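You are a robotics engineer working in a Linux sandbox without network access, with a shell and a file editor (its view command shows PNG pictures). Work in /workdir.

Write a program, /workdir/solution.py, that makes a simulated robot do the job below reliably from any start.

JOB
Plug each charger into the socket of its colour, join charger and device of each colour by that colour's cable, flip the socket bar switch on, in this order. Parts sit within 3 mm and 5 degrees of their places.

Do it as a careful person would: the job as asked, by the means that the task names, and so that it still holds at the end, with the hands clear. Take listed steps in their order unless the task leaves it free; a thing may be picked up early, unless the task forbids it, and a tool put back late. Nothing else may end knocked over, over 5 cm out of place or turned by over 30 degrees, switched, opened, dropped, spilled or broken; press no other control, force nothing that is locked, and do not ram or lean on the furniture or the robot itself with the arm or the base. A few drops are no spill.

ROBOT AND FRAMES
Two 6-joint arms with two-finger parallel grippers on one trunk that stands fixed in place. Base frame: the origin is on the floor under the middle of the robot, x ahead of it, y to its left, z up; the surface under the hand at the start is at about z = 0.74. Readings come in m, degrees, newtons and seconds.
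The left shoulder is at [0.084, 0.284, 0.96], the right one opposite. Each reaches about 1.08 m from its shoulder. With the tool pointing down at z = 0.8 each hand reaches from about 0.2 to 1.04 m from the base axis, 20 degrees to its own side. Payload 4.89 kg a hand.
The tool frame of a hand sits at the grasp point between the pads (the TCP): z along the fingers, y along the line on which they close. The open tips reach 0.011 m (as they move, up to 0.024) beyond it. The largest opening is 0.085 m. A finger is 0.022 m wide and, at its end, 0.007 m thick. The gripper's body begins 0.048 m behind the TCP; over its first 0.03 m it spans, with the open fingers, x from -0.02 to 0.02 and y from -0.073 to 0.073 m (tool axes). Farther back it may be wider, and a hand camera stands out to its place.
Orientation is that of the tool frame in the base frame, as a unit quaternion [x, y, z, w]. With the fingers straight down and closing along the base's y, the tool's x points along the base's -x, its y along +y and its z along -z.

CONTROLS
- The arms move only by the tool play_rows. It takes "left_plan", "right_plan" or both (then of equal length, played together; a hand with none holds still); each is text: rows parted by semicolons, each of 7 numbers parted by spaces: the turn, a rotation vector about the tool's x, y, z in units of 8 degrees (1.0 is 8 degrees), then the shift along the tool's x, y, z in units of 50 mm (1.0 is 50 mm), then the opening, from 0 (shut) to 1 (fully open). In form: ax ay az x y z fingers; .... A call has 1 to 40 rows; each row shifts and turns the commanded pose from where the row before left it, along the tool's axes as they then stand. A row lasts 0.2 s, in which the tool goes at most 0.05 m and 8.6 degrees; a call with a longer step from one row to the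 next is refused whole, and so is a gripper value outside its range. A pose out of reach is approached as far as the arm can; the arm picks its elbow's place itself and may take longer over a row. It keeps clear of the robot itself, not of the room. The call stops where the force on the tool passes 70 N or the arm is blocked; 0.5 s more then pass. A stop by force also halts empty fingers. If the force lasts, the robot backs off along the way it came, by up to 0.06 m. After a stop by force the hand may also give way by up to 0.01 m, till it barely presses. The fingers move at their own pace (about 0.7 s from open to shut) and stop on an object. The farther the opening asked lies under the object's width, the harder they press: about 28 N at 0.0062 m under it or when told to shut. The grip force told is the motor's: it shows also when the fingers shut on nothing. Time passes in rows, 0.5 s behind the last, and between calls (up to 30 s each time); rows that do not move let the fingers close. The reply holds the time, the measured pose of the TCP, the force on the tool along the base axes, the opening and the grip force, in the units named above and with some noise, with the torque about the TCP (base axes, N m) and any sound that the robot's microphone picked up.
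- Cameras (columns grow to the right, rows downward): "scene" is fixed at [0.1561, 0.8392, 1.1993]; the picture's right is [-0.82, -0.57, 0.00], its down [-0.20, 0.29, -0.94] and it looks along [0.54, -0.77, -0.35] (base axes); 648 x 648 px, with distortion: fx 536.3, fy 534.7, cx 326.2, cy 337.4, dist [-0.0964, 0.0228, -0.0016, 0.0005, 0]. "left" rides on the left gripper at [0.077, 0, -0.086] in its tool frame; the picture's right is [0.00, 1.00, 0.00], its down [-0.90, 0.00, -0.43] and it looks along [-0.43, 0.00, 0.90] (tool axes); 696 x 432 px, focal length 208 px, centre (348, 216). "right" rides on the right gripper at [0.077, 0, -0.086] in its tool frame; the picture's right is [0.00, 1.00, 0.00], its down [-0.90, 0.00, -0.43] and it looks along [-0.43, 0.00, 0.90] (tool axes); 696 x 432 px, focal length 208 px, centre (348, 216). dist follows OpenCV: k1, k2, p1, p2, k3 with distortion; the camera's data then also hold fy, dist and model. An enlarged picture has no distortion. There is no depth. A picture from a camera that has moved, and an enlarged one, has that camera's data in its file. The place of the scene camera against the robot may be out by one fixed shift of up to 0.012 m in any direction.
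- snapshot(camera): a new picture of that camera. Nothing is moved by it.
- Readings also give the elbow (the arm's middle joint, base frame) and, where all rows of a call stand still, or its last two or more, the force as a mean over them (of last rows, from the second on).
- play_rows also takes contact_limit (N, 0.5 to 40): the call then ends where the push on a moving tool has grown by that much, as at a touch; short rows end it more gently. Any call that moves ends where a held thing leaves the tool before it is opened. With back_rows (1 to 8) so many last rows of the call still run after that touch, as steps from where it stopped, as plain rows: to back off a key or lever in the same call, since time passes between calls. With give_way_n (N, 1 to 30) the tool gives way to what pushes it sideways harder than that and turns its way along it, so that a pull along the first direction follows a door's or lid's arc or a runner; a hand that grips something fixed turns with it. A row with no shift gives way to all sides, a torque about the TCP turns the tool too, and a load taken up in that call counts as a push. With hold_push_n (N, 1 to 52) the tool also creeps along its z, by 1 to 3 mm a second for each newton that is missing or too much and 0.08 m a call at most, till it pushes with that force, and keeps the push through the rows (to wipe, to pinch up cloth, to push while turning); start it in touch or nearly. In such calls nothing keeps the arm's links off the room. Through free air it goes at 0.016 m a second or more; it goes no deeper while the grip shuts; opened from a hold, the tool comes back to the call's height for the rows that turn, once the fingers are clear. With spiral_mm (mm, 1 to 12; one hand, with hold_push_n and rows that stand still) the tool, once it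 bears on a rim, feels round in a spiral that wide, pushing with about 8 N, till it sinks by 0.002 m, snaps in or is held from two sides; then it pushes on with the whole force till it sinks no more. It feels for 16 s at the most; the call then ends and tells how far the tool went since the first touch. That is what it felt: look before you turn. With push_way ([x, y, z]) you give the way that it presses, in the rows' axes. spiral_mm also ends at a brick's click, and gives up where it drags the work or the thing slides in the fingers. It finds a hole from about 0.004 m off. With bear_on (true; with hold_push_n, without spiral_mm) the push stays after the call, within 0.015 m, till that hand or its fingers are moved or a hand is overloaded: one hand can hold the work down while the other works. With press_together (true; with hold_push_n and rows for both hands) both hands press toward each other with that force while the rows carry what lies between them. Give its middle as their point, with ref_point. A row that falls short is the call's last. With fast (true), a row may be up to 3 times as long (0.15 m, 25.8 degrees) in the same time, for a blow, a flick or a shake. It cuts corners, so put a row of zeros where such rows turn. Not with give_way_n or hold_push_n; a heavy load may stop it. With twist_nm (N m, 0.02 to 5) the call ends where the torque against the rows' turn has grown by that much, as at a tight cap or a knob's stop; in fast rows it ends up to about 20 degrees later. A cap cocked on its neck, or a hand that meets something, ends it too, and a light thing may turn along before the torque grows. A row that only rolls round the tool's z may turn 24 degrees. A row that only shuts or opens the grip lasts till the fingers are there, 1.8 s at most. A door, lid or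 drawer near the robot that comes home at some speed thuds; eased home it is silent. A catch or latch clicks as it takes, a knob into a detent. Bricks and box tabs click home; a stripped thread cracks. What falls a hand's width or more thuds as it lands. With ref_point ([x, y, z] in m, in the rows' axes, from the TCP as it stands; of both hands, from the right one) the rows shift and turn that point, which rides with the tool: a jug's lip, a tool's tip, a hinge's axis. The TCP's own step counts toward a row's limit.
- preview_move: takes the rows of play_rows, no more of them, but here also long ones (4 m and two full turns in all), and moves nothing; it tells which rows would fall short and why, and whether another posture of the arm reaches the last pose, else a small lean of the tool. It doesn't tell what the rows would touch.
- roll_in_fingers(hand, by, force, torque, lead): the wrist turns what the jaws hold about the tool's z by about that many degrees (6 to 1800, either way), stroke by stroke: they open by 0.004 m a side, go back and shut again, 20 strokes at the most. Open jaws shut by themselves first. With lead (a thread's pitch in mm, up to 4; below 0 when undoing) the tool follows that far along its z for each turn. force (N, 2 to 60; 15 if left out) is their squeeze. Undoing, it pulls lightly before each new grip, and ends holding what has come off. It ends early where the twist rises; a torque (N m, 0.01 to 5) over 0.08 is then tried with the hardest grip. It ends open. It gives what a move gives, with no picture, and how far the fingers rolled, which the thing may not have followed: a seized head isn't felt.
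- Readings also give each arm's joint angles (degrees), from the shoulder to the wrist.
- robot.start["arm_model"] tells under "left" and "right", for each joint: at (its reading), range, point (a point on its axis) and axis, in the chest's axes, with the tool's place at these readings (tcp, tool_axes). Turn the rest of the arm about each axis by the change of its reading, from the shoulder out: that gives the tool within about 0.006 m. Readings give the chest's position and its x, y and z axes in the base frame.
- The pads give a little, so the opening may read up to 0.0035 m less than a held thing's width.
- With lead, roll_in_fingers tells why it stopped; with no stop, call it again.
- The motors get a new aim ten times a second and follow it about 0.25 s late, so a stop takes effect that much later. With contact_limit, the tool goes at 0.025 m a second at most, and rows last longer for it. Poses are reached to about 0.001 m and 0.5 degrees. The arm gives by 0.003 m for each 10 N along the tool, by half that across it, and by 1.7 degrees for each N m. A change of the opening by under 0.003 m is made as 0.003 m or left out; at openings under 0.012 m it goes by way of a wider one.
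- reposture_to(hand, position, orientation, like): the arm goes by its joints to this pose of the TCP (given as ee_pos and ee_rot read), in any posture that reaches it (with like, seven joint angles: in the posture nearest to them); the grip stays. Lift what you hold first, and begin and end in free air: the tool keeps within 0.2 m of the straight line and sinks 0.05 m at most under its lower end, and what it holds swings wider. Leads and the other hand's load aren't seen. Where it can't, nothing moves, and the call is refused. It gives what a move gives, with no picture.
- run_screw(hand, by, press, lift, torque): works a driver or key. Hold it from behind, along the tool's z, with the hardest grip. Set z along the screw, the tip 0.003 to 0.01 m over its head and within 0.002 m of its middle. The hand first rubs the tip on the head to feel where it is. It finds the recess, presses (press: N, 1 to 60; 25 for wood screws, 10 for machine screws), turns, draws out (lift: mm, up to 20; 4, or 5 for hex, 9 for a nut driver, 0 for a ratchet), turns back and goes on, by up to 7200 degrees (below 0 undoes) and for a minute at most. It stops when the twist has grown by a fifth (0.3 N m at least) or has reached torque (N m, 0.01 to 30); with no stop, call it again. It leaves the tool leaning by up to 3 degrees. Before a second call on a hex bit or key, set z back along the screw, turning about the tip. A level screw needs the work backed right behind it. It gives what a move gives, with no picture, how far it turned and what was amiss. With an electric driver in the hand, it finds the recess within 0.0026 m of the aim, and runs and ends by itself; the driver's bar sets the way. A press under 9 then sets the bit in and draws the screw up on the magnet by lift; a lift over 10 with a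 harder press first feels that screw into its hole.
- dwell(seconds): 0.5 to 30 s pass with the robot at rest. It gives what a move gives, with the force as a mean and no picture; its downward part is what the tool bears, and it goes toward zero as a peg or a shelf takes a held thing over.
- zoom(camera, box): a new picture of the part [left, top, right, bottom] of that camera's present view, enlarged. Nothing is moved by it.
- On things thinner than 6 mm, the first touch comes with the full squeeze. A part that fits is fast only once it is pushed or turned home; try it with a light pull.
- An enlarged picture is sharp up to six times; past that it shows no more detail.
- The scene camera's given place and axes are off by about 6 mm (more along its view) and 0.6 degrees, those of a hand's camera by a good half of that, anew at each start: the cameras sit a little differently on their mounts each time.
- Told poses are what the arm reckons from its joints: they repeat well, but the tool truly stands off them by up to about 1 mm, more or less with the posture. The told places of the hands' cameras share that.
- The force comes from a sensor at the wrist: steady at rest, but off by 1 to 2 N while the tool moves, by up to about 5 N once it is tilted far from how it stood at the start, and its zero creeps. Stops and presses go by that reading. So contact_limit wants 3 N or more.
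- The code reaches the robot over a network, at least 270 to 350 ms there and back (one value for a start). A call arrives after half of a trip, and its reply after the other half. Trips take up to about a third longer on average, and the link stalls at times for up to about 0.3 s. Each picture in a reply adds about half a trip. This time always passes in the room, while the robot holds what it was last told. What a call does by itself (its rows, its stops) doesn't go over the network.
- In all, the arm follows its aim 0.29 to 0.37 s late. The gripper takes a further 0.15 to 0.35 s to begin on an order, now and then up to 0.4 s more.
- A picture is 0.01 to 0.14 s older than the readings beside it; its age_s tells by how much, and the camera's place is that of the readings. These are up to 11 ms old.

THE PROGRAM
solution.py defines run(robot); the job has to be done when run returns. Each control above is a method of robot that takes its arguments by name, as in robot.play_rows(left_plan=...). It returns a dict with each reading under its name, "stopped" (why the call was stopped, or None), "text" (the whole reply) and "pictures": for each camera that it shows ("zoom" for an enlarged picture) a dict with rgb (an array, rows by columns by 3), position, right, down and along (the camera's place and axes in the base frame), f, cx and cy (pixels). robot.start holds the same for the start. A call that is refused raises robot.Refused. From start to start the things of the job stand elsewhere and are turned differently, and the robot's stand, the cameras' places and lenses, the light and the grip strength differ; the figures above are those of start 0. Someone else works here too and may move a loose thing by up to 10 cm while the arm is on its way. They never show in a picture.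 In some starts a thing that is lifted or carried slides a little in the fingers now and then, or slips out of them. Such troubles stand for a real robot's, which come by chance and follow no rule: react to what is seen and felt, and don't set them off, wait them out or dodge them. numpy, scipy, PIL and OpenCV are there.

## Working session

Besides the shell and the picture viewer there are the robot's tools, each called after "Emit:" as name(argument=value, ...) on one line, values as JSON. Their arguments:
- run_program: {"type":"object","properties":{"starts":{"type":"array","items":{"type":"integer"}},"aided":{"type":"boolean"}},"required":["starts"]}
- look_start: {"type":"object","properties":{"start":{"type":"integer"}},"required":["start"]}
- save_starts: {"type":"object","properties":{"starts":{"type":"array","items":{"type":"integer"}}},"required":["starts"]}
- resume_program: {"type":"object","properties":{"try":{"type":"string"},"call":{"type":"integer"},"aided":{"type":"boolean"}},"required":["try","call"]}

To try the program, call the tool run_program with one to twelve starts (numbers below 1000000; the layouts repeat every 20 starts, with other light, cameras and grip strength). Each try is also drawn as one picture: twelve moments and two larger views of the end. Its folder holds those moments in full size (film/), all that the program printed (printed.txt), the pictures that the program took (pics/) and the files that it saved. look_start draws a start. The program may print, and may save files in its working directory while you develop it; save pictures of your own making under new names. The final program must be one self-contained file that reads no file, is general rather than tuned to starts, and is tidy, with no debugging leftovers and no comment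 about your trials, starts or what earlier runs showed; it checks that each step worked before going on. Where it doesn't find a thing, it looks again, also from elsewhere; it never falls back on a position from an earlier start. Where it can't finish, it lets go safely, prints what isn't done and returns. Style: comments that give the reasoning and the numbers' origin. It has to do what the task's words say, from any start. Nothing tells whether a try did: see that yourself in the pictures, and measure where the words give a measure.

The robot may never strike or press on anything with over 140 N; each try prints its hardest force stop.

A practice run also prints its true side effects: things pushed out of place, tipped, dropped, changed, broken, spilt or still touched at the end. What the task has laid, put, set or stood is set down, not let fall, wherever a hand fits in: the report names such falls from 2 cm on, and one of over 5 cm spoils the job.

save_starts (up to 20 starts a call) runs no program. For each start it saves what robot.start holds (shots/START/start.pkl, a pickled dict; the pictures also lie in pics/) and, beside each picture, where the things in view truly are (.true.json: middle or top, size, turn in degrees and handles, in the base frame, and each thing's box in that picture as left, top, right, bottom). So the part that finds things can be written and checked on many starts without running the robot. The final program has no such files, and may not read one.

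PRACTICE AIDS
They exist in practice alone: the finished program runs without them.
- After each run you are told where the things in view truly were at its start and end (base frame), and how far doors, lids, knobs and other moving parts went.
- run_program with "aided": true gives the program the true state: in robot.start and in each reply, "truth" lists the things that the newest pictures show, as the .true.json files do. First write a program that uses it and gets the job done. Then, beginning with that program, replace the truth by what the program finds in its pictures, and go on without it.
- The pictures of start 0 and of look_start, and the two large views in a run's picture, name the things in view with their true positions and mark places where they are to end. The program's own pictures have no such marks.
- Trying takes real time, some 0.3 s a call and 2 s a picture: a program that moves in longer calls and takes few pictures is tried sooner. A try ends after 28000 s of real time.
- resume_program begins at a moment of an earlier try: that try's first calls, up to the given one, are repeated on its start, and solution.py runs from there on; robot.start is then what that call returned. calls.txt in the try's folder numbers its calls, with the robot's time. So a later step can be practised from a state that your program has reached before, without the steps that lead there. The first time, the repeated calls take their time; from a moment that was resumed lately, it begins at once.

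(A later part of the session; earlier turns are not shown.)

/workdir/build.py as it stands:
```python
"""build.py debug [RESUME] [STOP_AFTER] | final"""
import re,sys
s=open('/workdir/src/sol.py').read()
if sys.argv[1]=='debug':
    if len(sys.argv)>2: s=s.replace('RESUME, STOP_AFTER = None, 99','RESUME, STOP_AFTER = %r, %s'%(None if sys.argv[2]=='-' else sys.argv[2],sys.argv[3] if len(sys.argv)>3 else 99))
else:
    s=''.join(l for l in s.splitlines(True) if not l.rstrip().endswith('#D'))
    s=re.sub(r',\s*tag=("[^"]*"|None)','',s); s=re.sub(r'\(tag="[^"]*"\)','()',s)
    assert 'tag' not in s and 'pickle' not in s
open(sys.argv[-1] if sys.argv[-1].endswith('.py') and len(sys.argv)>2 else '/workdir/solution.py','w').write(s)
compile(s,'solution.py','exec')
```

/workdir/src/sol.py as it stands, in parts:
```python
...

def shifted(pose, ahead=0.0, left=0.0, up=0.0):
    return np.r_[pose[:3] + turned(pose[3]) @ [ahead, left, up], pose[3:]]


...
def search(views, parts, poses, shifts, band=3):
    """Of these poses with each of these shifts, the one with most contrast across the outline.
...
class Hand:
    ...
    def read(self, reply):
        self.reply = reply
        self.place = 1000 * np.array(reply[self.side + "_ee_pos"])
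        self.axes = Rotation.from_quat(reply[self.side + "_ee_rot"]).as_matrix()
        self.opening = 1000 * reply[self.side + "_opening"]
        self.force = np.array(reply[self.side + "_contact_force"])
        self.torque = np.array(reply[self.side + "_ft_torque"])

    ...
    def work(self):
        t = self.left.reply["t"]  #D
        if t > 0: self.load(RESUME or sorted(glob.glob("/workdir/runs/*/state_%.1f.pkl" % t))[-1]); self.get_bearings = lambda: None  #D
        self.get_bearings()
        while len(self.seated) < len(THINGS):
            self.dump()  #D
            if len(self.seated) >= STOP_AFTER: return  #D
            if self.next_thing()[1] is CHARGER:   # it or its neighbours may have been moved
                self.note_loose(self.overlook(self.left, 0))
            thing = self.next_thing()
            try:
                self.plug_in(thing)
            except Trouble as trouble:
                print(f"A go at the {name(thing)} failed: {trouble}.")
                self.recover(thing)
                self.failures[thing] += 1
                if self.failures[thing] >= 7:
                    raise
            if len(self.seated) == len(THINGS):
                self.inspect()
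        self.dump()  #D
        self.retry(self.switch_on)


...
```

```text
truly, at the start (base frame, m): red charger middle [0.669, 0.333, 0.775], turned 171.0 degrees; green charger middle [0.657, 0.254, 0.775], turned 171.0 degrees; yellow charger middle [0.575, 0.348, 0.775], turned 171.0 degrees; purple charger middle [0.563, 0.269, 0.775], turned 171.0 degrees; red cable middle [0.634, -0.02, 0.746]; red wide plug middle [0.614, 0.144, 0.748], turned 91.0 degrees; red small plug middle [0.654, 0.143, 0.748], turned 88.0 degrees; green cable middle [0.55, -0.02, 0.746]; green wide plug middle [0.53, 0.144, 0.748], turned 91.0 degrees; green small plug middle [0.57, 0.143, 0.748], turned 87.0 degrees; yellow cable middle [0.634, -0.39, 0.746]; yellow wide plug middle [0.614, -0.226, 0.748], turned 91.0 degrees; yellow small plug middle [0.654, -0.227, 0.748], turned 89.0 degrees; purple cable middle [0.55, -0.39, 0.746]; purple wide plug middle [0.53, -0.226, 0.748], turned 91.0 degrees; purple small plug middle [0.57, -0.227, 0.748], turned 89.0 degrees
truly, at the end (base frame, m): red charger middle [0.795, 0.412, 0.782], turned -82.0 degrees; green charger middle [0.795, 0.26, 0.782], turned -64.0 degrees; yellow charger middle [0.794, 0.184, 0.783], turned 167.0 degrees; purple charger middle [0.774, 0.289, 0.753], turned 69.0 degrees; red cable middle [0.634, -0.02, 0.746]; red wide plug middle [0.614, 0.144, 0.748], turned 91.0 degrees; red small plug middle [0.654, 0.143, 0.748], turned 88.0 degrees; green cable middle [0.55, -0.02, 0.746]; green wide plug middle [0.53, 0.144, 0.748], turned 91.0 degrees; green small plug middle [0.57, 0.143, 0.748], turned 87.0 degrees; yellow cable middle [0.634, -0.39, 0.746]; yellow wide plug middle [0.614,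 -0.226, 0.748], turned 91.0 degrees; yellow small plug middle [0.654, -0.227, 0.748], turned 89.0 degrees; purple cable middle [0.55, -0.39, 0.746]; purple wide plug middle [0.53, -0.226, 0.748], turned 91.0 degrees; purple small plug middle [0.57, -0.227, 0.748], turned 89.0 degrees
lug, yellow small plug, green small plug, purple small plug, switch.
END False 3 868.8 {'red charger': 2, 'green charger': 2, 'yellow charger': 1, 'purple charger': 7} 
.........................................................................................................................................................................................................................................................................................................................................................................................................................................................................................................................................................................................................................................................................................................................................................................................................................................................................................................................................................................................................................................................................................................................................................................................................................................................................................................................................................................................................................................................................................................................................................................................................................................................................................................................................................................................................................................................................................................................................................................................................................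.................................................................................................................................................................................................................................................................................................................................................................................................

start 63: the program ran to its end; ended at 374 s after 201 calls; force stops 0; side effects: none; picture: runs/049_start63/film.png
truly, at the start (base frame, m): red charger middle [0.664, 0.311, 0.775], turned -179.0 degrees; green charger middle [0.666, 0.231, 0.775], turned -179.0 degrees; yellow charger middle [0.569, 0.31, 0.775], turned -179.0 degrees; purple charger middle [0.571, 0.23, 0.775], turned -179.0 degrees; red cable middle [0.634, -0.07, 0.746]; red wide plug middle [0.614, 0.094, 0.748], turned 91.0 degrees; red small plug middle [0.654, 0.093, 0.748], turned 88.0 degrees; green cable middle [0.55, -0.07, 0.746]; green wide plug middle [0.53, 0.094, 0.748], turned 91.0 degrees; green small plug middle [0.57, 0.093, 0.748], turned 87.0 degrees; yellow cable middle [0.634, -0.44, 0.746]; yellow wide plug middle [0.614, -0.276, 0.748], turned 91.0 degrees; yellow small plug middle [0.654, -0.277, 0.748], turned 89.0 degrees; purple cable middle [0.55, -0.44, 0.746]; purple wide plug middle [0.53, -0.276, 0.748], turned 91.0 degrees; purple small plug middle [0.57, -0.277, 0.748], turned 89.0 degrees
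truly, at the end (base frame, m): red charger middle [0.795, 0.362, 0.782], turned 76.0 degrees; green charger middle [0.795, 0.21, 0.782], turned -8.0 degrees; yellow charger middle [0.795, 0.134, 0.782], turned -84.0 degrees; purple charger middle [0.795, 0.287, 0.782], turned -89.0 degrees; red cable middle [0.634, -0.07, 0.746]; red wide plug middle [0.614, 0.094, 0.748], turned 91.0 degrees; red small plug middle [0.654, 0.093, 0.748], turned 88.0 degrees; green cable middle [0.55, -0.07, 0.746]; green wide plug middle [0.53, 0.094, 0.748], turned 91.0 degrees; green small plug middle [0.57, 0.093, 0.748], turned 87.0 degrees; yellow cable middle [0.634, -0.44, 0.746]; yellow wide plug middle [0.614, -0.276, 0.748], turned 91.0 degrees; yellow small plug middle [0.654, -0.277, 0.748], turned 89.0 degrees; purple cable middle [0.55, -0.44, 0.746]; purple wide plug middle [0.53, -0.276, 0.748], turned 91.0 degrees; purple small plug middle [0.57, -0.277, 0.748], turned 89.0 degrees
[-0.4 -1.5 -0.2]
   missed left [ 330.  420. 1010.] [-0.1  0.6 -3.4]
END False 4 374.3 {'green charger': 1, 'red charger': 1, 'purple charger': 1, 'yellow charger': 1} 
..............................................................................................................................................................................................................................................................................................................................................................................................................................................................................................................................................................................................................................................................................................................................................................................................................................................................................................................................................................................................................................................................................................................................................................................................................................................................................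............................................................................................................................................................................................................................................................................................................................................................................................................................................................................................................................................................................................................................................................................................................................................................................................................................................................................................................................................................................................................................................................................................................................................

start 68: the program ran to its end; ended at 478 s after 247 calls; force stops 0; side effects: none; picture: runs/049_start68/film.png
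truly, at the start (base frame, m): red charger middle [0.748, 0.347, 0.775], turned 177.0 degrees; green charger middle [0.743, 0.267, 0.775], turned 177.0 degrees; yellow charger middle [0.653, 0.353, 0.775], turned 177.0 degrees; purple charger middle [0.648, 0.273, 0.775], turned 177.0 degrees; red cable middle [0.684, -0.02, 0.746]; red wide plug middle [0.664, 0.144, 0.748], turned 91.0 degrees; red small plug middle [0.704, 0.143, 0.748], turned 88.0 degrees; green cable middle [0.6, -0.02, 0.746]; green wide plug middle [0.58, 0.144, 0.748], turned 91.0 degrees; green small plug middle [0.62, 0.143, 0.748], turned 87.0 degrees; yellow cable middle [0.684, -0.39, 0.746]; yellow wide plug middle [0.664, -0.226, 0.748], turned 91.0 degrees; yellow small plug middle [0.704, -0.227, 0.748], turned 89.0 degrees; purple cable middle [0.6, -0.39, 0.746]; purple wide plug middle [0.58, -0.226, 0.748], turned 91.0 degrees; purple small plug middle [0.62, -0.227, 0.748], turned 89.0 degrees
truly, at the end (base frame, m): red charger middle [0.845, 0.412, 0.781], turned -7.0 degrees; green charger middle [0.845, 0.26, 0.782], turned 76.0 degrees; yellow charger middle [0.845, 0.184, 0.781], turned -24.0 degrees; purple charger middle [0.845, 0.336, 0.781], turned -3.0 degrees; red cable middle [0.684, -0.02, 0.746]; red wide plug middle [0.664, 0.144, 0.748], turned 118.0 degrees; red small plug middle [0.704, 0.143, 0.748], turned 112.0 degrees; green cable middle [0.6, -0.02, 0.746]; green wide plug middle [0.58, 0.144, 0.748], turned 117.0 degrees; green small plug middle [0.62, 0.143, 0.748], turned 111.0 degrees; yellow cable middle [0.684, -0.39, 0.746]; yellow wide plug middle [0.664, -0.226, 0.748], turned 91.0 degrees; yellow small plug middle [0.704, -0.227, 0.748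], turned 89.0 degrees; purple cable middle [0.6, -0.39, 0.746]; purple wide plug middle [0.58, -0.226, 0.748], turned 91.0 degrees; purple small plug middle [0.62, -0.227, 0.748], turned 89.0 degrees
[-0.  -2.2 -0.5]
   missed left [ 330.  420. 1010.] [-1.2  0.3 -7.6]
END False 4 477.4 {'red charger': 2, 'green charger': 1, 'yellow charger': 2, 'purple charger': 1} 
..............................................................................................................................................................................................................................................................................................................................................................................................................................................................................................................................................................................................................................................................................................................................................................................................................................................................................................................................................................................................................................................................................................................................................................................................................................................................................................................................................................................................................................................................................................................................................................................................................................................................................................................................................................................................................................................................................................................................................................................................................................................................................................................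............................................................................................................................................................................................................................................................................................................

start 69: the program ran to its end; ended at 377 s after 200 calls; force stops 0; side effects: none; picture: runs/049_start69/film.png
truly, at the start (base frame, m): red charger middle [0.737, 0.348, 0.775], turned 176.0 degrees; green charger middle [0.732, 0.269, 0.775], turned 176.0 degrees; yellow charger middle [0.642, 0.354, 0.775], turned 176.0 degrees; purple charger middle [0.637, 0.275, 0.775], turned 176.0 degrees; red cable middle [0.684, -0.02, 0.746]; red wide plug middle [0.664, 0.144, 0.748], turned 91.0 degrees; red small plug middle [0.704, 0.143, 0.748], turned 88.0 degrees; green cable middle [0.6, -0.02, 0.746]; green wide plug middle [0.58, 0.144, 0.748], turned 91.0 degrees; green small plug middle [0.62, 0.143, 0.748], turned 87.0 degrees; yellow cable middle [0.684, -0.39, 0.746]; yellow wide plug middle [0.664, -0.226, 0.748], turned 91.0 degrees; yellow small plug middle [0.704, -0.227, 0.748], turned 89.0 degrees; purple cable middle [0.6, -0.39, 0.746]; purple wide plug middle [0.58, -0.226, 0.748], turned 91.0 degrees; purple small plug middle [0.62, -0.227, 0.748], turned 89.0 degrees
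truly, at the end (base frame, m): red charger middle [0.845, 0.412, 0.782], turned -144.0 degrees; green charger middle [0.845, 0.26, 0.782], turned 168.0 degrees; yellow charger middle [0.845, 0.184, 0.782], turned -58.0 degrees; purple charger middle [0.845, 0.336, 0.781], turned -41.0 degrees; red cable middle [0.684, -0.02, 0.746]; red wide plug middle [0.664, 0.144, 0.748], turned 91.0 degrees; red small plug middle [0.704, 0.143, 0.748], turned 88.0 degrees; green cable middle [0.6, -0.02, 0.746]; green wide plug middle [0.58, 0.144, 0.748], turned 91.0 degrees; green small plug middle [0.62, 0.143, 0.748], turned 87.0 degrees; yellow cable middle [0.684, -0.39, 0.746]; yellow wide plug middle [0.664, -0.226, 0.748], turned 91.0 degrees; yellow small plug middle [0.704, -0.227, 0.748], turned 89.0 degrees; purple cable middle [0.6, -0.39, 0.746]; purple wide plug middle [0.58, -0.226, 0.748], turned 91.0 degrees; purple small plug middle [0.62, -0.227, 0.748], turned 89.0 degrees
[ 0.2 -1.7 -0.3]
   missed left [ 330.  420. 1010.] [-2.   1.5 -5.5]
END False 4 376.6 {'red charger': 1, 'green charger': 1, 'yellow charger': 1, 'purple charger': 1} 
.............................................................................................................................................................................................................................................................................................................................................................................................................................................................................................................................................................................................................................................................................................................................................................................................................................................................................................................................................................................................................................................................................................................................................................................................................................................................................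.............................................................................................................................................................................................................................................................................................................................................................................................................................................................................................................................................................................................................................................................................................................................................................................................................................................................................................................................................................................................................................................................................................................................................

start 72: the program ran to its end; ended at 440 s after 235 calls; force stops 0; side effects: none; picture: runs/049_start72/film.png
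truly, at the start (base frame, m): red charger middle [0.776, 0.308, 0.775], turned 174.0 degrees; green charger middle [0.768, 0.229, 0.775], turned 174.0 degrees; yellow charger middle [0.682, 0.318, 0.775], turned 174.0 degrees; purple charger middle [0.673, 0.239, 0.775], turned 174.0 degrees; red cable middle [0.684, -0.07, 0.746]; red wide plug middle [0.664, 0.094, 0.748], turned 91.0 degrees; red small plug middle [0.704, 0.093, 0.748], turned 88.0 degrees; green cable middle [0.6, -0.07, 0.746]; green wide plug middle [0.58, 0.094, 0.748], turned 91.0 degrees; green small plug middle [0.62, 0.093, 0.748], turned 87.0 degrees; yellow cable middle [0.677, -0.446, 0.746]; yellow wide plug middle [0.665, -0.281, 0.748], turned 88.0 degrees; yellow small plug middle [0.705, -0.284, 0.748], turned 86.0 degrees; purple cable middle [0.593, -0.442, 0.746]; purple wide plug middle [0.581, -0.277, 0.748], turned 88.0 degrees; purple small plug middle [0.621, -0.28, 0.748], turned 86.0 degrees
truly, at the end (base frame, m): red charger middle [0.845, 0.362, 0.782], turned -80.0 degrees; green charger middle [0.845, 0.21, 0.782], turned 153.0 degrees; yellow charger middle [0.845, 0.134, 0.782], turned -132.0 degrees; purple charger middle [0.845, 0.287, 0.782], turned -90.0 degrees; red cable middle [0.684, -0.07, 0.746]; red wide plug middle [0.664, 0.094, 0.748], turned 91.0 degrees; red small plug middle [0.704, 0.093, 0.748], turned 88.0 degrees; green cable middle [0.6, -0.07, 0.746]; green wide plug middle [0.58, 0.094, 0.748], turned 91.0 degrees; green small plug middle [0.62, 0.093, 0.748], turned 87.0 degrees; yellow cable middle [0.677, -0.446, 0.746]; yellow wide plug middle [0.665, -0.281, 0.748], turned 88.0 degrees; yellow small plug middle [0.705, -0.284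, 0.748], turned 86.0 degrees; purple cable middle [0.593, -0.442, 0.746]; purple wide plug middle [0.581, -0.277, 0.748], turned 88.0 degrees; purple small plug middle [0.621, -0.28, 0.748], turned 86.0 degrees
[-0.8 -1.3 -0.4]
   missed left [ 330.  420. 1010.] [ 0.2  2.9 -3.2]
END False 4 439.7 {'red charger': 1, 'green charger': 1, 'yellow charger': 1, 'purple charger': 1} 
...................................................................................................................................................................................................................................................................................................................................................................................................................................................................................................................................................................................................................................................................................................................................................................................................................................................................................................................................................................................................................................................................................................................................................................................................................................................................................................................................................................................................................................................................................................................................................................................................................................................................................................................................................................................................................................................................................................................................................................................................................................................................................................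.......................................................................................................................................................................................................................................................................................................................

start 76: the program ran to its end; ended at 476 s after 255 calls; force stops 0; side effects: none; picture: runs/049_start76/film.png
truly, at the start (base frame, m): red charger middle [0.671, 0.347, 0.775], turned -172.0 degrees; green charger middle [0.682, 0.268, 0.775], turned -172.0 degrees; yellow charger middle [0.577, 0.333, 0.775], turned -172.0 degrees; purple charger middle [0.588, 0.254, 0.775], turned -172.0 degrees; red cable middle [0.634, -0.02, 0.746]; red wide plug middle [0.614, 0.144, 0.748], turned 91.0 degrees; red small plug middle [0.654, 0.143, 0.748], turned 88.0 degrees; green cable middle [0.55, -0.02, 0.746]; green wide plug middle [0.53, 0.144, 0.748], turned 91.0 degrees; green small plug middle [0.57, 0.143, 0.748], turned 87.0 degrees; yellow cable middle [0.634, -0.39, 0.746]; yellow wide plug middle [0.614, -0.226, 0.748], turned 91.0 degrees; yellow small plug middle [0.654, -0.227, 0.748], turned 89.0 degrees; purple cable middle [0.55, -0.39, 0.746]; purple wide plug middle [0.53, -0.226, 0.748], turned 91.0 degrees; purple small plug middle [0.57, -0.227, 0.748], turned 89.0 degrees
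truly, at the end (base frame, m): red charger middle [0.795, 0.412, 0.781], turned -37.0 degrees; green charger middle [0.795, 0.26, 0.782], turned 35.0 degrees; yellow charger middle [0.795, 0.184, 0.782], turned 82.0 degrees; purple charger middle [0.795, 0.336, 0.781], turned -1.0 degrees; red cable middle [0.634, -0.02, 0.746]; red wide plug middle [0.614, 0.144, 0.748], turned 95.0 degrees; red small plug middle [0.654, 0.143, 0.748], turned 92.0 degrees; green cable middle [0.55, -0.02, 0.746]; green wide plug middle [0.53, 0.144, 0.748], turned 96.0 degrees; green small plug middle [0.57, 0.143, 0.748], turned 91.0 degrees; yellow cable middle [0.634, -0.39, 0.746]; yellow wide plug middle [0.614, -0.226, 0.748], turned 91.0 degrees; yellow small plug middle [0.654, -0.227, 0.748], turned 89.0 degrees; purple cable middle [0.55, -0.39, 0.746]; purple wide plug middle [0.53, -0.226, 0.748], turned 91.0 degrees; purple small plug middle [0.57, -0.227, 0.748], turned 89.0 degrees
[-1.  -2.  -0.6]
   missed left [ 330.  420. 1010.] [-1.1  0.  -5.1]
END False 4 476.1 {'green charger': 1, 'red charger': 2, 'purple charger': 2, 'yellow charger': 1} 
...............................................................................................................................................................................................................................................................................................................................................................................................................................................................................................................................................................................................................................................................................................................................................................................................................................................................................................................................................................................................................................................................................................................................................................................................................................................................................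...........................................................................................................................................................................................................................................................................................................................................................................................................................................................................................................................................................................................................................................................................................................................................................................................................................................................................................................................................................................................................................................................................................................................................

start 77: the program ran to its end; ended at 433 s after 236 calls; force stops 0; side effects: none; picture: runs/049_start77/film.png
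truly, at the start (base frame, m): red charger middle [0.718, 0.359, 0.775], turned 170.0 degrees; green charger middle [0.705, 0.28, 0.775], turned 170.0 degrees; yellow charger middle [0.624, 0.375, 0.775], turned 170.0 degrees; purple charger middle [0.611, 0.296, 0.775], turned 170.0 degrees; red cable middle [0.634, -0.02, 0.746]; red wide plug middle [0.614, 0.144, 0.748], turned 91.0 degrees; red small plug middle [0.654, 0.143, 0.748], turned 88.0 degrees; green cable middle [0.55, -0.02, 0.746]; green wide plug middle [0.53, 0.144, 0.748], turned 91.0 degrees; green small plug middle [0.57, 0.143, 0.748], turned 87.0 degrees; yellow cable middle [0.634, -0.39, 0.746]; yellow wide plug middle [0.614, -0.226, 0.748], turned 91.0 degrees; yellow small plug middle [0.654, -0.227, 0.748], turned 89.0 degrees; purple cable middle [0.55, -0.39, 0.746]; purple wide plug middle [0.53, -0.226, 0.748], turned 91.0 degrees; purple small plug middle [0.57, -0.227, 0.748], turned 89.0 degrees
truly, at the end (base frame, m): red charger middle [0.795, 0.412, 0.781], turned 5.0 degrees; green charger middle [0.795, 0.26, 0.782], turned -66.0 degrees; yellow charger middle [0.795, 0.184, 0.782], turned 28.0 degrees; purple charger middle [0.795, 0.336, 0.781], turned 1.0 degrees; red cable middle [0.634, -0.02, 0.746]; red wide plug middle [0.614, 0.144, 0.748], turned 91.0 degrees; red small plug middle [0.654, 0.143, 0.748], turned 88.0 degrees; green cable middle [0.55, -0.02, 0.746]; green wide plug middle [0.53, 0.144, 0.748], turned 91.0 degrees; green small plug middle [0.57, 0.143, 0.748], turned 87.0 degrees; yellow cable middle [0.634, -0.39, 0.746]; yellow wide plug middle [0.614, -0.226, 0.748], turned 91.0 degrees; yellow small plug middle [0.654, -0.227, 0.748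], turned 89.0 degrees; purple cable middle [0.55, -0.39, 0.746]; purple wide plug middle [0.53, -0.226, 0.748], turned 91.0 degrees; purple small plug middle [0.57, -0.227, 0.748], turned 89.0 degrees
[ 0.2 -1.7  0.1]
   missed left [ 330.  420. 1010.] [-2.1  0.6 -6.6]
END False 4 432.8 {'red charger': 1, 'green charger': 1, 'yellow charger': 1, 'purple charger': 1} 
.............................................................................................................................................................................................................................................................................................................................................................................................................................................................................................................................................................................................................................................................................................................................................................................................................................................................................................................................................................................................................................................................................................................................................................................................................................................................................................................................................................................................................................................................................................................................................................................................................................................................................................................................................................................................................................................................................................................................................................................................................................................................................................................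.............................................................................................................................................................................................................................................................................................................
```

```bash
cd /workdir && for d in runs/049_*; do echo "## $d"; grep -E "   hold |failed|closed" $d/printed.txt | grep -v "practice drop" | awk '/hold/{h=$0; next} /closed [0-9]/&&!/failed/{ if (h !~ /ends=False, ahead=0\) True/ || 1) print h, "->", $2; h=""; next} {print h, "=>", $0; h=""}' | sed 's/Hold(ends=//; s/, ahead=/,/; s/A go at the//' | python3 -c "
import sys,re
for l in sys.stdin:
    m=re.search(r'\[(.*?)\]',l)
    v=[float(x) for x in m[1].split()] if m else None
    if v is None or '=>' in l or 'False,0) True' not in l or max(abs(v[4]),abs(v[5]))>3.9: print(l.rstrip()[:170])
"; done
```

```text
## runs/049_start45
   hold False,0) True [677.8 260.  763.3 -12.1 -26.9  -0. ] -> 40.0
   hold True,0) False [682.3 199.6 759.  -22.4  -0.2  90.2] -> 56.2
   hold False,0) True [708.2 334.6 753.   25.7   0.7   2.6] =>  purple charger failed: a finger met something beside the purple charger.
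   hold False,-16) False [708.3 334.7 752.7  25.8   0.8   2.1] =>  purple charger failed: a finger met something beside the purple charger.
   hold False,16) False [708.  334.6 752.8  25.7   0.4   2.5] -> 40.7
## runs/049_start46
   hold False,0) True [744.  264.1 762.4   5.4 -23.3  -0. ] -> 40.0
   hold False,0) True [685.1 419.6 758.4   3.2  -1.4 -19.9] -> 40.0
   hold False,-16) False [770.5 325.4 752.1 -17.   -0.   -4.2] -> 40.0
## runs/049_start47
   hold False,0) True [710.1 413.4 753.9 -17.7  -2.1  -2. ] =>  red charger failed: a finger met something beside the red charger.
   hold False,0) True [700.1 178.7 761.4 -34.2 -10.2  -5.5] -> 40.300000000000004
   hold True,0) False [710.  413.7 753.5 -17.3  -0.5   0.5] -> 56.099999999999994
## runs/049_start50
   hold False,0) True [809.  127.7 759.5  -3.6 -13.8   0.2] -> 40.0
## runs/049_start54
   hold False,0) True [835.3 262.4 763.9  21.9 -23.2   5. ] -> 40.2
   hold False,0) True [845.2 336.  763.6  14.5 -20.    8.7] -> 40.2
## runs/049_start61
   hold False,0) True [726.8 392.5 751.9 -21.1  -2.5   0.8] =>  red charger failed: a finger met something beside the red charger.
   hold True,0) False [739.7 273.2 771.7  -7.3 -23.8 -54.6] =>  green charger failed: a finger met something beside the green charger.
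   hold False,-16) False [ 771.9  282.4  752.3   69.2   -0.4 -177.8] =>  purple charger failed: a finger met something beside the purple charger.
   hold True,0) False [772.3 282.3 751.9  69.1  -0.4 178.1] =>  purple charger failed: a finger met something beside the purple charger.
   hold False,0) False [ 771.8  282.3  752.3   69.3   -0.4 -178.2] =>  purple charger failed: a finger met something beside the purple charger.
   hold False,-16) False [736.5 227.1 757.9 -17.1 -12.1  -2.1] -> 40.099999999999994
   hold True,0) False [726.7 392.6 752.2 -21.2  -2.9   1.6] -> 55.9
 =>  purple charger failed: the purple charger could not be made out.
 =>  purple charger failed: the purple charger could not be made out.
 =>  purple charger failed: the purple charger could not be made out.
## runs/049_start63
   hold False,0) True [739.7 215.1 763.2 -25.7 -27.3   0.2] -> 40.0
   hold False,0) True [737.4 373.9 756.4 -22.9  -0.3 -16. ] -> 40.0
## runs/049_start68
   hold False,0) True [793.  421.6 753.   15.1  -0.4   1.4] =>  red charger failed: a finger met something beside the red charger.
   hold False,0) True [768.2 257.7 776.1   5.4  -4.    1.8] -> 40.5
   hold False,0) True [789.4 196.3 753.7  -9.1  -0.7   0.5] =>  yellow charger failed: a finger met something beside the yellow charger.
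   hold True,0) False [792.9 421.7 753.2  15.1  -0.6   1.5] -> 55.9
   hold True,0) False [789.4 196.4 753.8  -9.1  -0.8   0.7] -> 55.9
## runs/049_start69
   hold False,0) True [769.9 413.8 757.   -2.8   0.1 -17.6] -> 39.9
   hold False,0) True [792.5 261.2 766.8  -5.8 -35.8  -2.1] -> 39.9
## runs/049_start72
   hold True,0) False [ 734.6  445.1  752.    33.9   -0.5 -179. ] -> 56.4
   hold True,0) False [697.7 518.9 758.5  24.5  -0.3 -89.2] -> 56.4
## runs/049_start76
   hold False,0) True [720.  423.3 752.1 -27.   -1.8  -2.8] =>  red charger failed: a finger met something beside the red charger.
 =>  purple charger failed: the fingers closed to 0.0 mm on the purple charger.
   hold True,0) False [724.8 169.  758.8 -47.4  -0.1  90.5] -> 56.0
   hold False,0) True [746.1 328.2 763.2   4.9 -23.8   0. ] -> 40.0
   hold True,0) False [720.  423.2 752.5 -27.1  -1.7  -4. ] -> 56.0
## runs/049_start77
   hold True,0) False [703.  444.5 759.8  -4.   -0.3 -89.8] -> 56.4
   hold True,0) False [723.8 156.4 760.4  12.6   0.   90.1] -> 55.9
```

```bash
cd /workdir && python3 - <<'EOF'
import glob,re,collections
n=0;c=collections.Counter()
for d in sorted(glob.glob('runs/0*')):
    try: t=open(d+'/printed.txt').read()
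    except: continue
    if d[5:8] in('048','049'): continue
    n+=1; cur=''
    for l in t.splitlines():
        if l.startswith('====='): cur=' '.join(l.split()[1:4])
        if 'slipped' in l and 'Stopped' not in l: print(d,cur,'|',l[:90]); c[cur.split()[1] if cur else l.split()[5]]+=1
print(n,c)
EOF
grep -ln "DROP\|MESS" runs/*/printed.txt | sed 's/_.*//' | sort | uniq -c
```

```text
runs/016_start8 purple charger 0 |    trouble: it slipped out of the fingers
runs/016_start8 purple charger 2 |    trouble: it slipped out of the fingers
runs/018_start8 red charger 1 |    trouble: it slipped out of the fingers
runs/018_start8 red charger 2 |    trouble: it slipped out of the fingers
runs/023_start28 red charger 0 |    trouble: it slipped out of the fingers
runs/024_start42 purple charger 0 |    trouble: it slipped out of the fingers
runs/029_start103 yellow charger 0 |    trouble: it slipped out of the fingers
runs/031_start47 yellow charger 1 |    trouble: it slipped out of the fingers
runs/047_start5001  | A go at the green charger failed: it slipped out of the fingers.
runs/047_start5004  | A go at the red charger failed: it slipped out of the fingers.
179 Counter({'charger': 10})
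      8 runs/031
      6 runs/032
     12 runs/048
     12 runs/049
```

```bash
cd /workdir && python3 build.py final && python3 -m py_compile solution.py && awk 'length>100 {print FILENAME": "FNR}' solution.py; grep -n "#D\|pickle\|open(\|truth\|imwrite\|tell(\|DROP" solution.py; python3 -m pyflakes solution.py 2>&1 | head; diff src/final_047.py solution.py; wc -l solution.py
```

```text
python3.13: No module named pyflakes
60a61,66
> # Ways to take a charger: by its ends or its sides, and how far ahead of its middle. Only the plain
> # one serves for plugging it in; 16 mm off the middle, the whole pad still lies on its side.
> Hold = namedtuple("Hold", "ends ahead")
> PLAIN = Hold(False, 0)
> HOLDS = PLAIN, Hold(True, 0), Hold(False, 16), Hold(False, -16)
> 
111a118,127
> def askew(roll):
>     """How far a charger is rolled from lying on the nearest of its faces."""
>     return (roll + 45) % 90 - 45
> 
> 
> def breadth(pose, hold):
>     """A lying charger's size between the fingers."""
>     return CHARGER.body[0 if hold.ends else 1 + round(pose[5] / 90) % 2]
> 
> 
833a850
>         self.missed = []                  # (where a thing lay, the hold that failed there)
991c1008
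<     def pick(self, hand, thing, turn, squarely):
---
>     def pick(self, hand, thing, hold, turn, squarely):
996c1013,1016
<             width = self.straddle_charger(hand, thing, turn)
---
>             # A charger's slant is seen to a degree or two, so at every other go any slant counts.
>             pose[4:] = self.loose[thing][4:] if turn % 2 else pose[4:]
>             pose[5] = askew(pose[5])
>             width = self.straddle_charger(hand, thing, hold, turn, *pose[4:])
1009,1015c1029,1037
<     def straddle_charger(self, hand, thing, turn):
<         """Lower the open fingers round a charger; returns its width between them."""
<         pose, (length, width, _) = self.loose[thing], CHARGER.body
<         # By its upper two thirds: the fingertips then stay clear of the tray.
<         axes, height, hand.asked = tool(pose[3]), 13, width + (18, 12)[turn % 2]
<         if self.awkward(thing):
<             # End to end then. To turn it up, the hand starts leaning toward the side of the print.
---
>     def straddle_charger(self, hand, thing, hold, turn, pitch, roll):
>         """Lower the open fingers round a charger; returns its width between them.
> 
>         The pads hold too well to straighten one that lies aslant, as on the tray's rim, so they
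>         are set flat to its faces."""
>         pose, width = self.loose[thing], breadth(self.loose[thing], hold)
>         hand.asked = width + (18 if hold == PLAIN and turn % 2 == 0 else 12)
>         if hold.ends:
>             # To turn a toppled one up, the hand starts leaning toward the side of the print.
1020c1042
<             axes, width, hand.asked = tool(pose[3] + 90 * side, abs(lean)), length, length + 12
---
>             axes = turned(pose[3], pitch) @ tool(90 * side, abs(lean))
1023,1024c1045,1050
<         place = pose[:3] - height * axes[:, 2]
<         hand.go((place + 32 * Z, axes), step=25)
---
>         else:
>             # By its upper two thirds: the fingertips then stay clear of the tray. The hand follows
>             # only part of its pitch, to keep off the bar; the rest is made up for at the socket.
>             axes, height = turned(pose[3], pitch, roll) @ tool(0, -0.4 * pitch), 13
>         place = placed(hold.ahead * X, pose) - height * axes[:, 2]
>         hand.go((place - 32 * axes[:, 2], axes), step=25)
1134c1160
<         hand.regard_as_held(level(hand.held_pose(), lay[3]))
---
>         hand.regard_as_held(np.r_[hand.held_pose()[:5], 0])
1161a1188,1204
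>     def best_hold(self, thing):
>         """The hold with most room: 22 mm for each finger, and from the tall bar 13 mm more for
>         their links. The tray is only felt, so what has failed at this place comes last."""
>         pose = self.loose[thing]
> 
>         def drawbacks(hold):
>             fingers = placed(grid((14, breadth(pose, hold) / 2 + 22, 0), 2.0),
>                              level(shifted(pose, hold.ahead), pose[3] + 90 * hold.ends))
>             crowded = sum((within(area, fingers) for area in self.tall_things(thing)),
>                           within(self.bar_area(), fingers, 13))
>             failed = sum(hold == tried and distance(pose, at) < 10 for at, tried in self.missed)
>             # Rolled by over 25 degrees with it, the gripper's side would come down to the tray.
>             too_low = not hold.ends and abs(askew(pose[5])) > 25
>             return too_low, failed, crowded.mean(), toppled(pose) and not hold.ends
> 
>         return min(HOLDS, key=drawbacks) if thing[1] is CHARGER else PLAIN
> 
1163,1166c1206
<         """Whether a charger has toppled, or lacks the 22 mm that a finger needs on each side."""
<         fingers = placed(grid((14, CHARGER.body[1] / 2 + 22, 0), 2.0), self.loose[thing])
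<         hemmed_in = any(within(area, fingers).any() for area in self.tall_things(thing))
<         return (thing[1] is CHARGER and hemmed_in) or self.is_toppled(thing)
---
>         return self.is_toppled(thing) or self.best_hold(thing) != PLAIN
1183,1187c1223,1236
<             if self.locate(hand, thing) and not (direct and self.awkward(thing)):
<                 self.pick(hand, thing, turn, direct)
<                 if direct:
<                     return
<                 (self.turn_up if self.is_toppled(thing) else self.lay_down)(hand, thing, goal)
---
>             if not self.locate(hand, thing) or (direct and self.awkward(thing)):
>                 continue
>             hold = self.best_hold(thing)
>             try:
>                 self.pick(hand, thing, hold, turn, direct)
>             except Trouble:
>                 self.missed.append((self.loose[thing], hold))
>                 raise
>             if direct:
>                 return
>             if self.is_toppled(thing) and hold.ends:
>                 self.turn_up(hand, thing, goal)
>             else:                         # on its side, a charger hangs 6.5 mm lower
>                 self.lay_down(hand, thing, goal, doubt=6.5 * self.is_toppled(thing))
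1507 solution.py
```

```bash
cd /workdir && cp solution.py src/final_050.py && cp src/sol.py src/sol_050.py && md5sum solution.py src/final_0*.py && wc -l solution.py && python3 -m py_compile solution.py && ls
```

```text
093545d8826c6e9d07b6f3067eb6d091  solution.py
487370d725afdfa98e18a5b78280f3b3  src/final_033.py
7591cc2d2d2e5f626ad8a04919f47bcf  src/final_038.py
c89e1927d951f083ab54deba2de8ac3a  src/final_041.py
85124d706f280d2756254a7cc2e649bb  src/final_047.py
093545d8826c6e9d07b6f3067eb6d091  src/final_050.py
1507 solution.py
__pycache__
build.py
cal0.py
cal1.py
cal2.py
cal3.py
cal4.py
cl.py
col.py
kin.py
lm.py
m1.py
m2.py
m3.py
m4.py
m5.py
mock.py
mont.py
orth.py
pf.py
pf2.py
pics
pl.py
runs
shots
solution.py
src
start0
t1.py
t10.py
t11.py
t12.py
t13.py
t14.py
t15.py
t16.py
t17.py
t18.py
t19.py
t2.py
t20.py
t21.py
t22.py
t23.py
t3.py
t4.py
t5.py
t6.py
t7.py
t8.py
t9.py
tab.py
tmp
tr.sh
v
vis0.py
```

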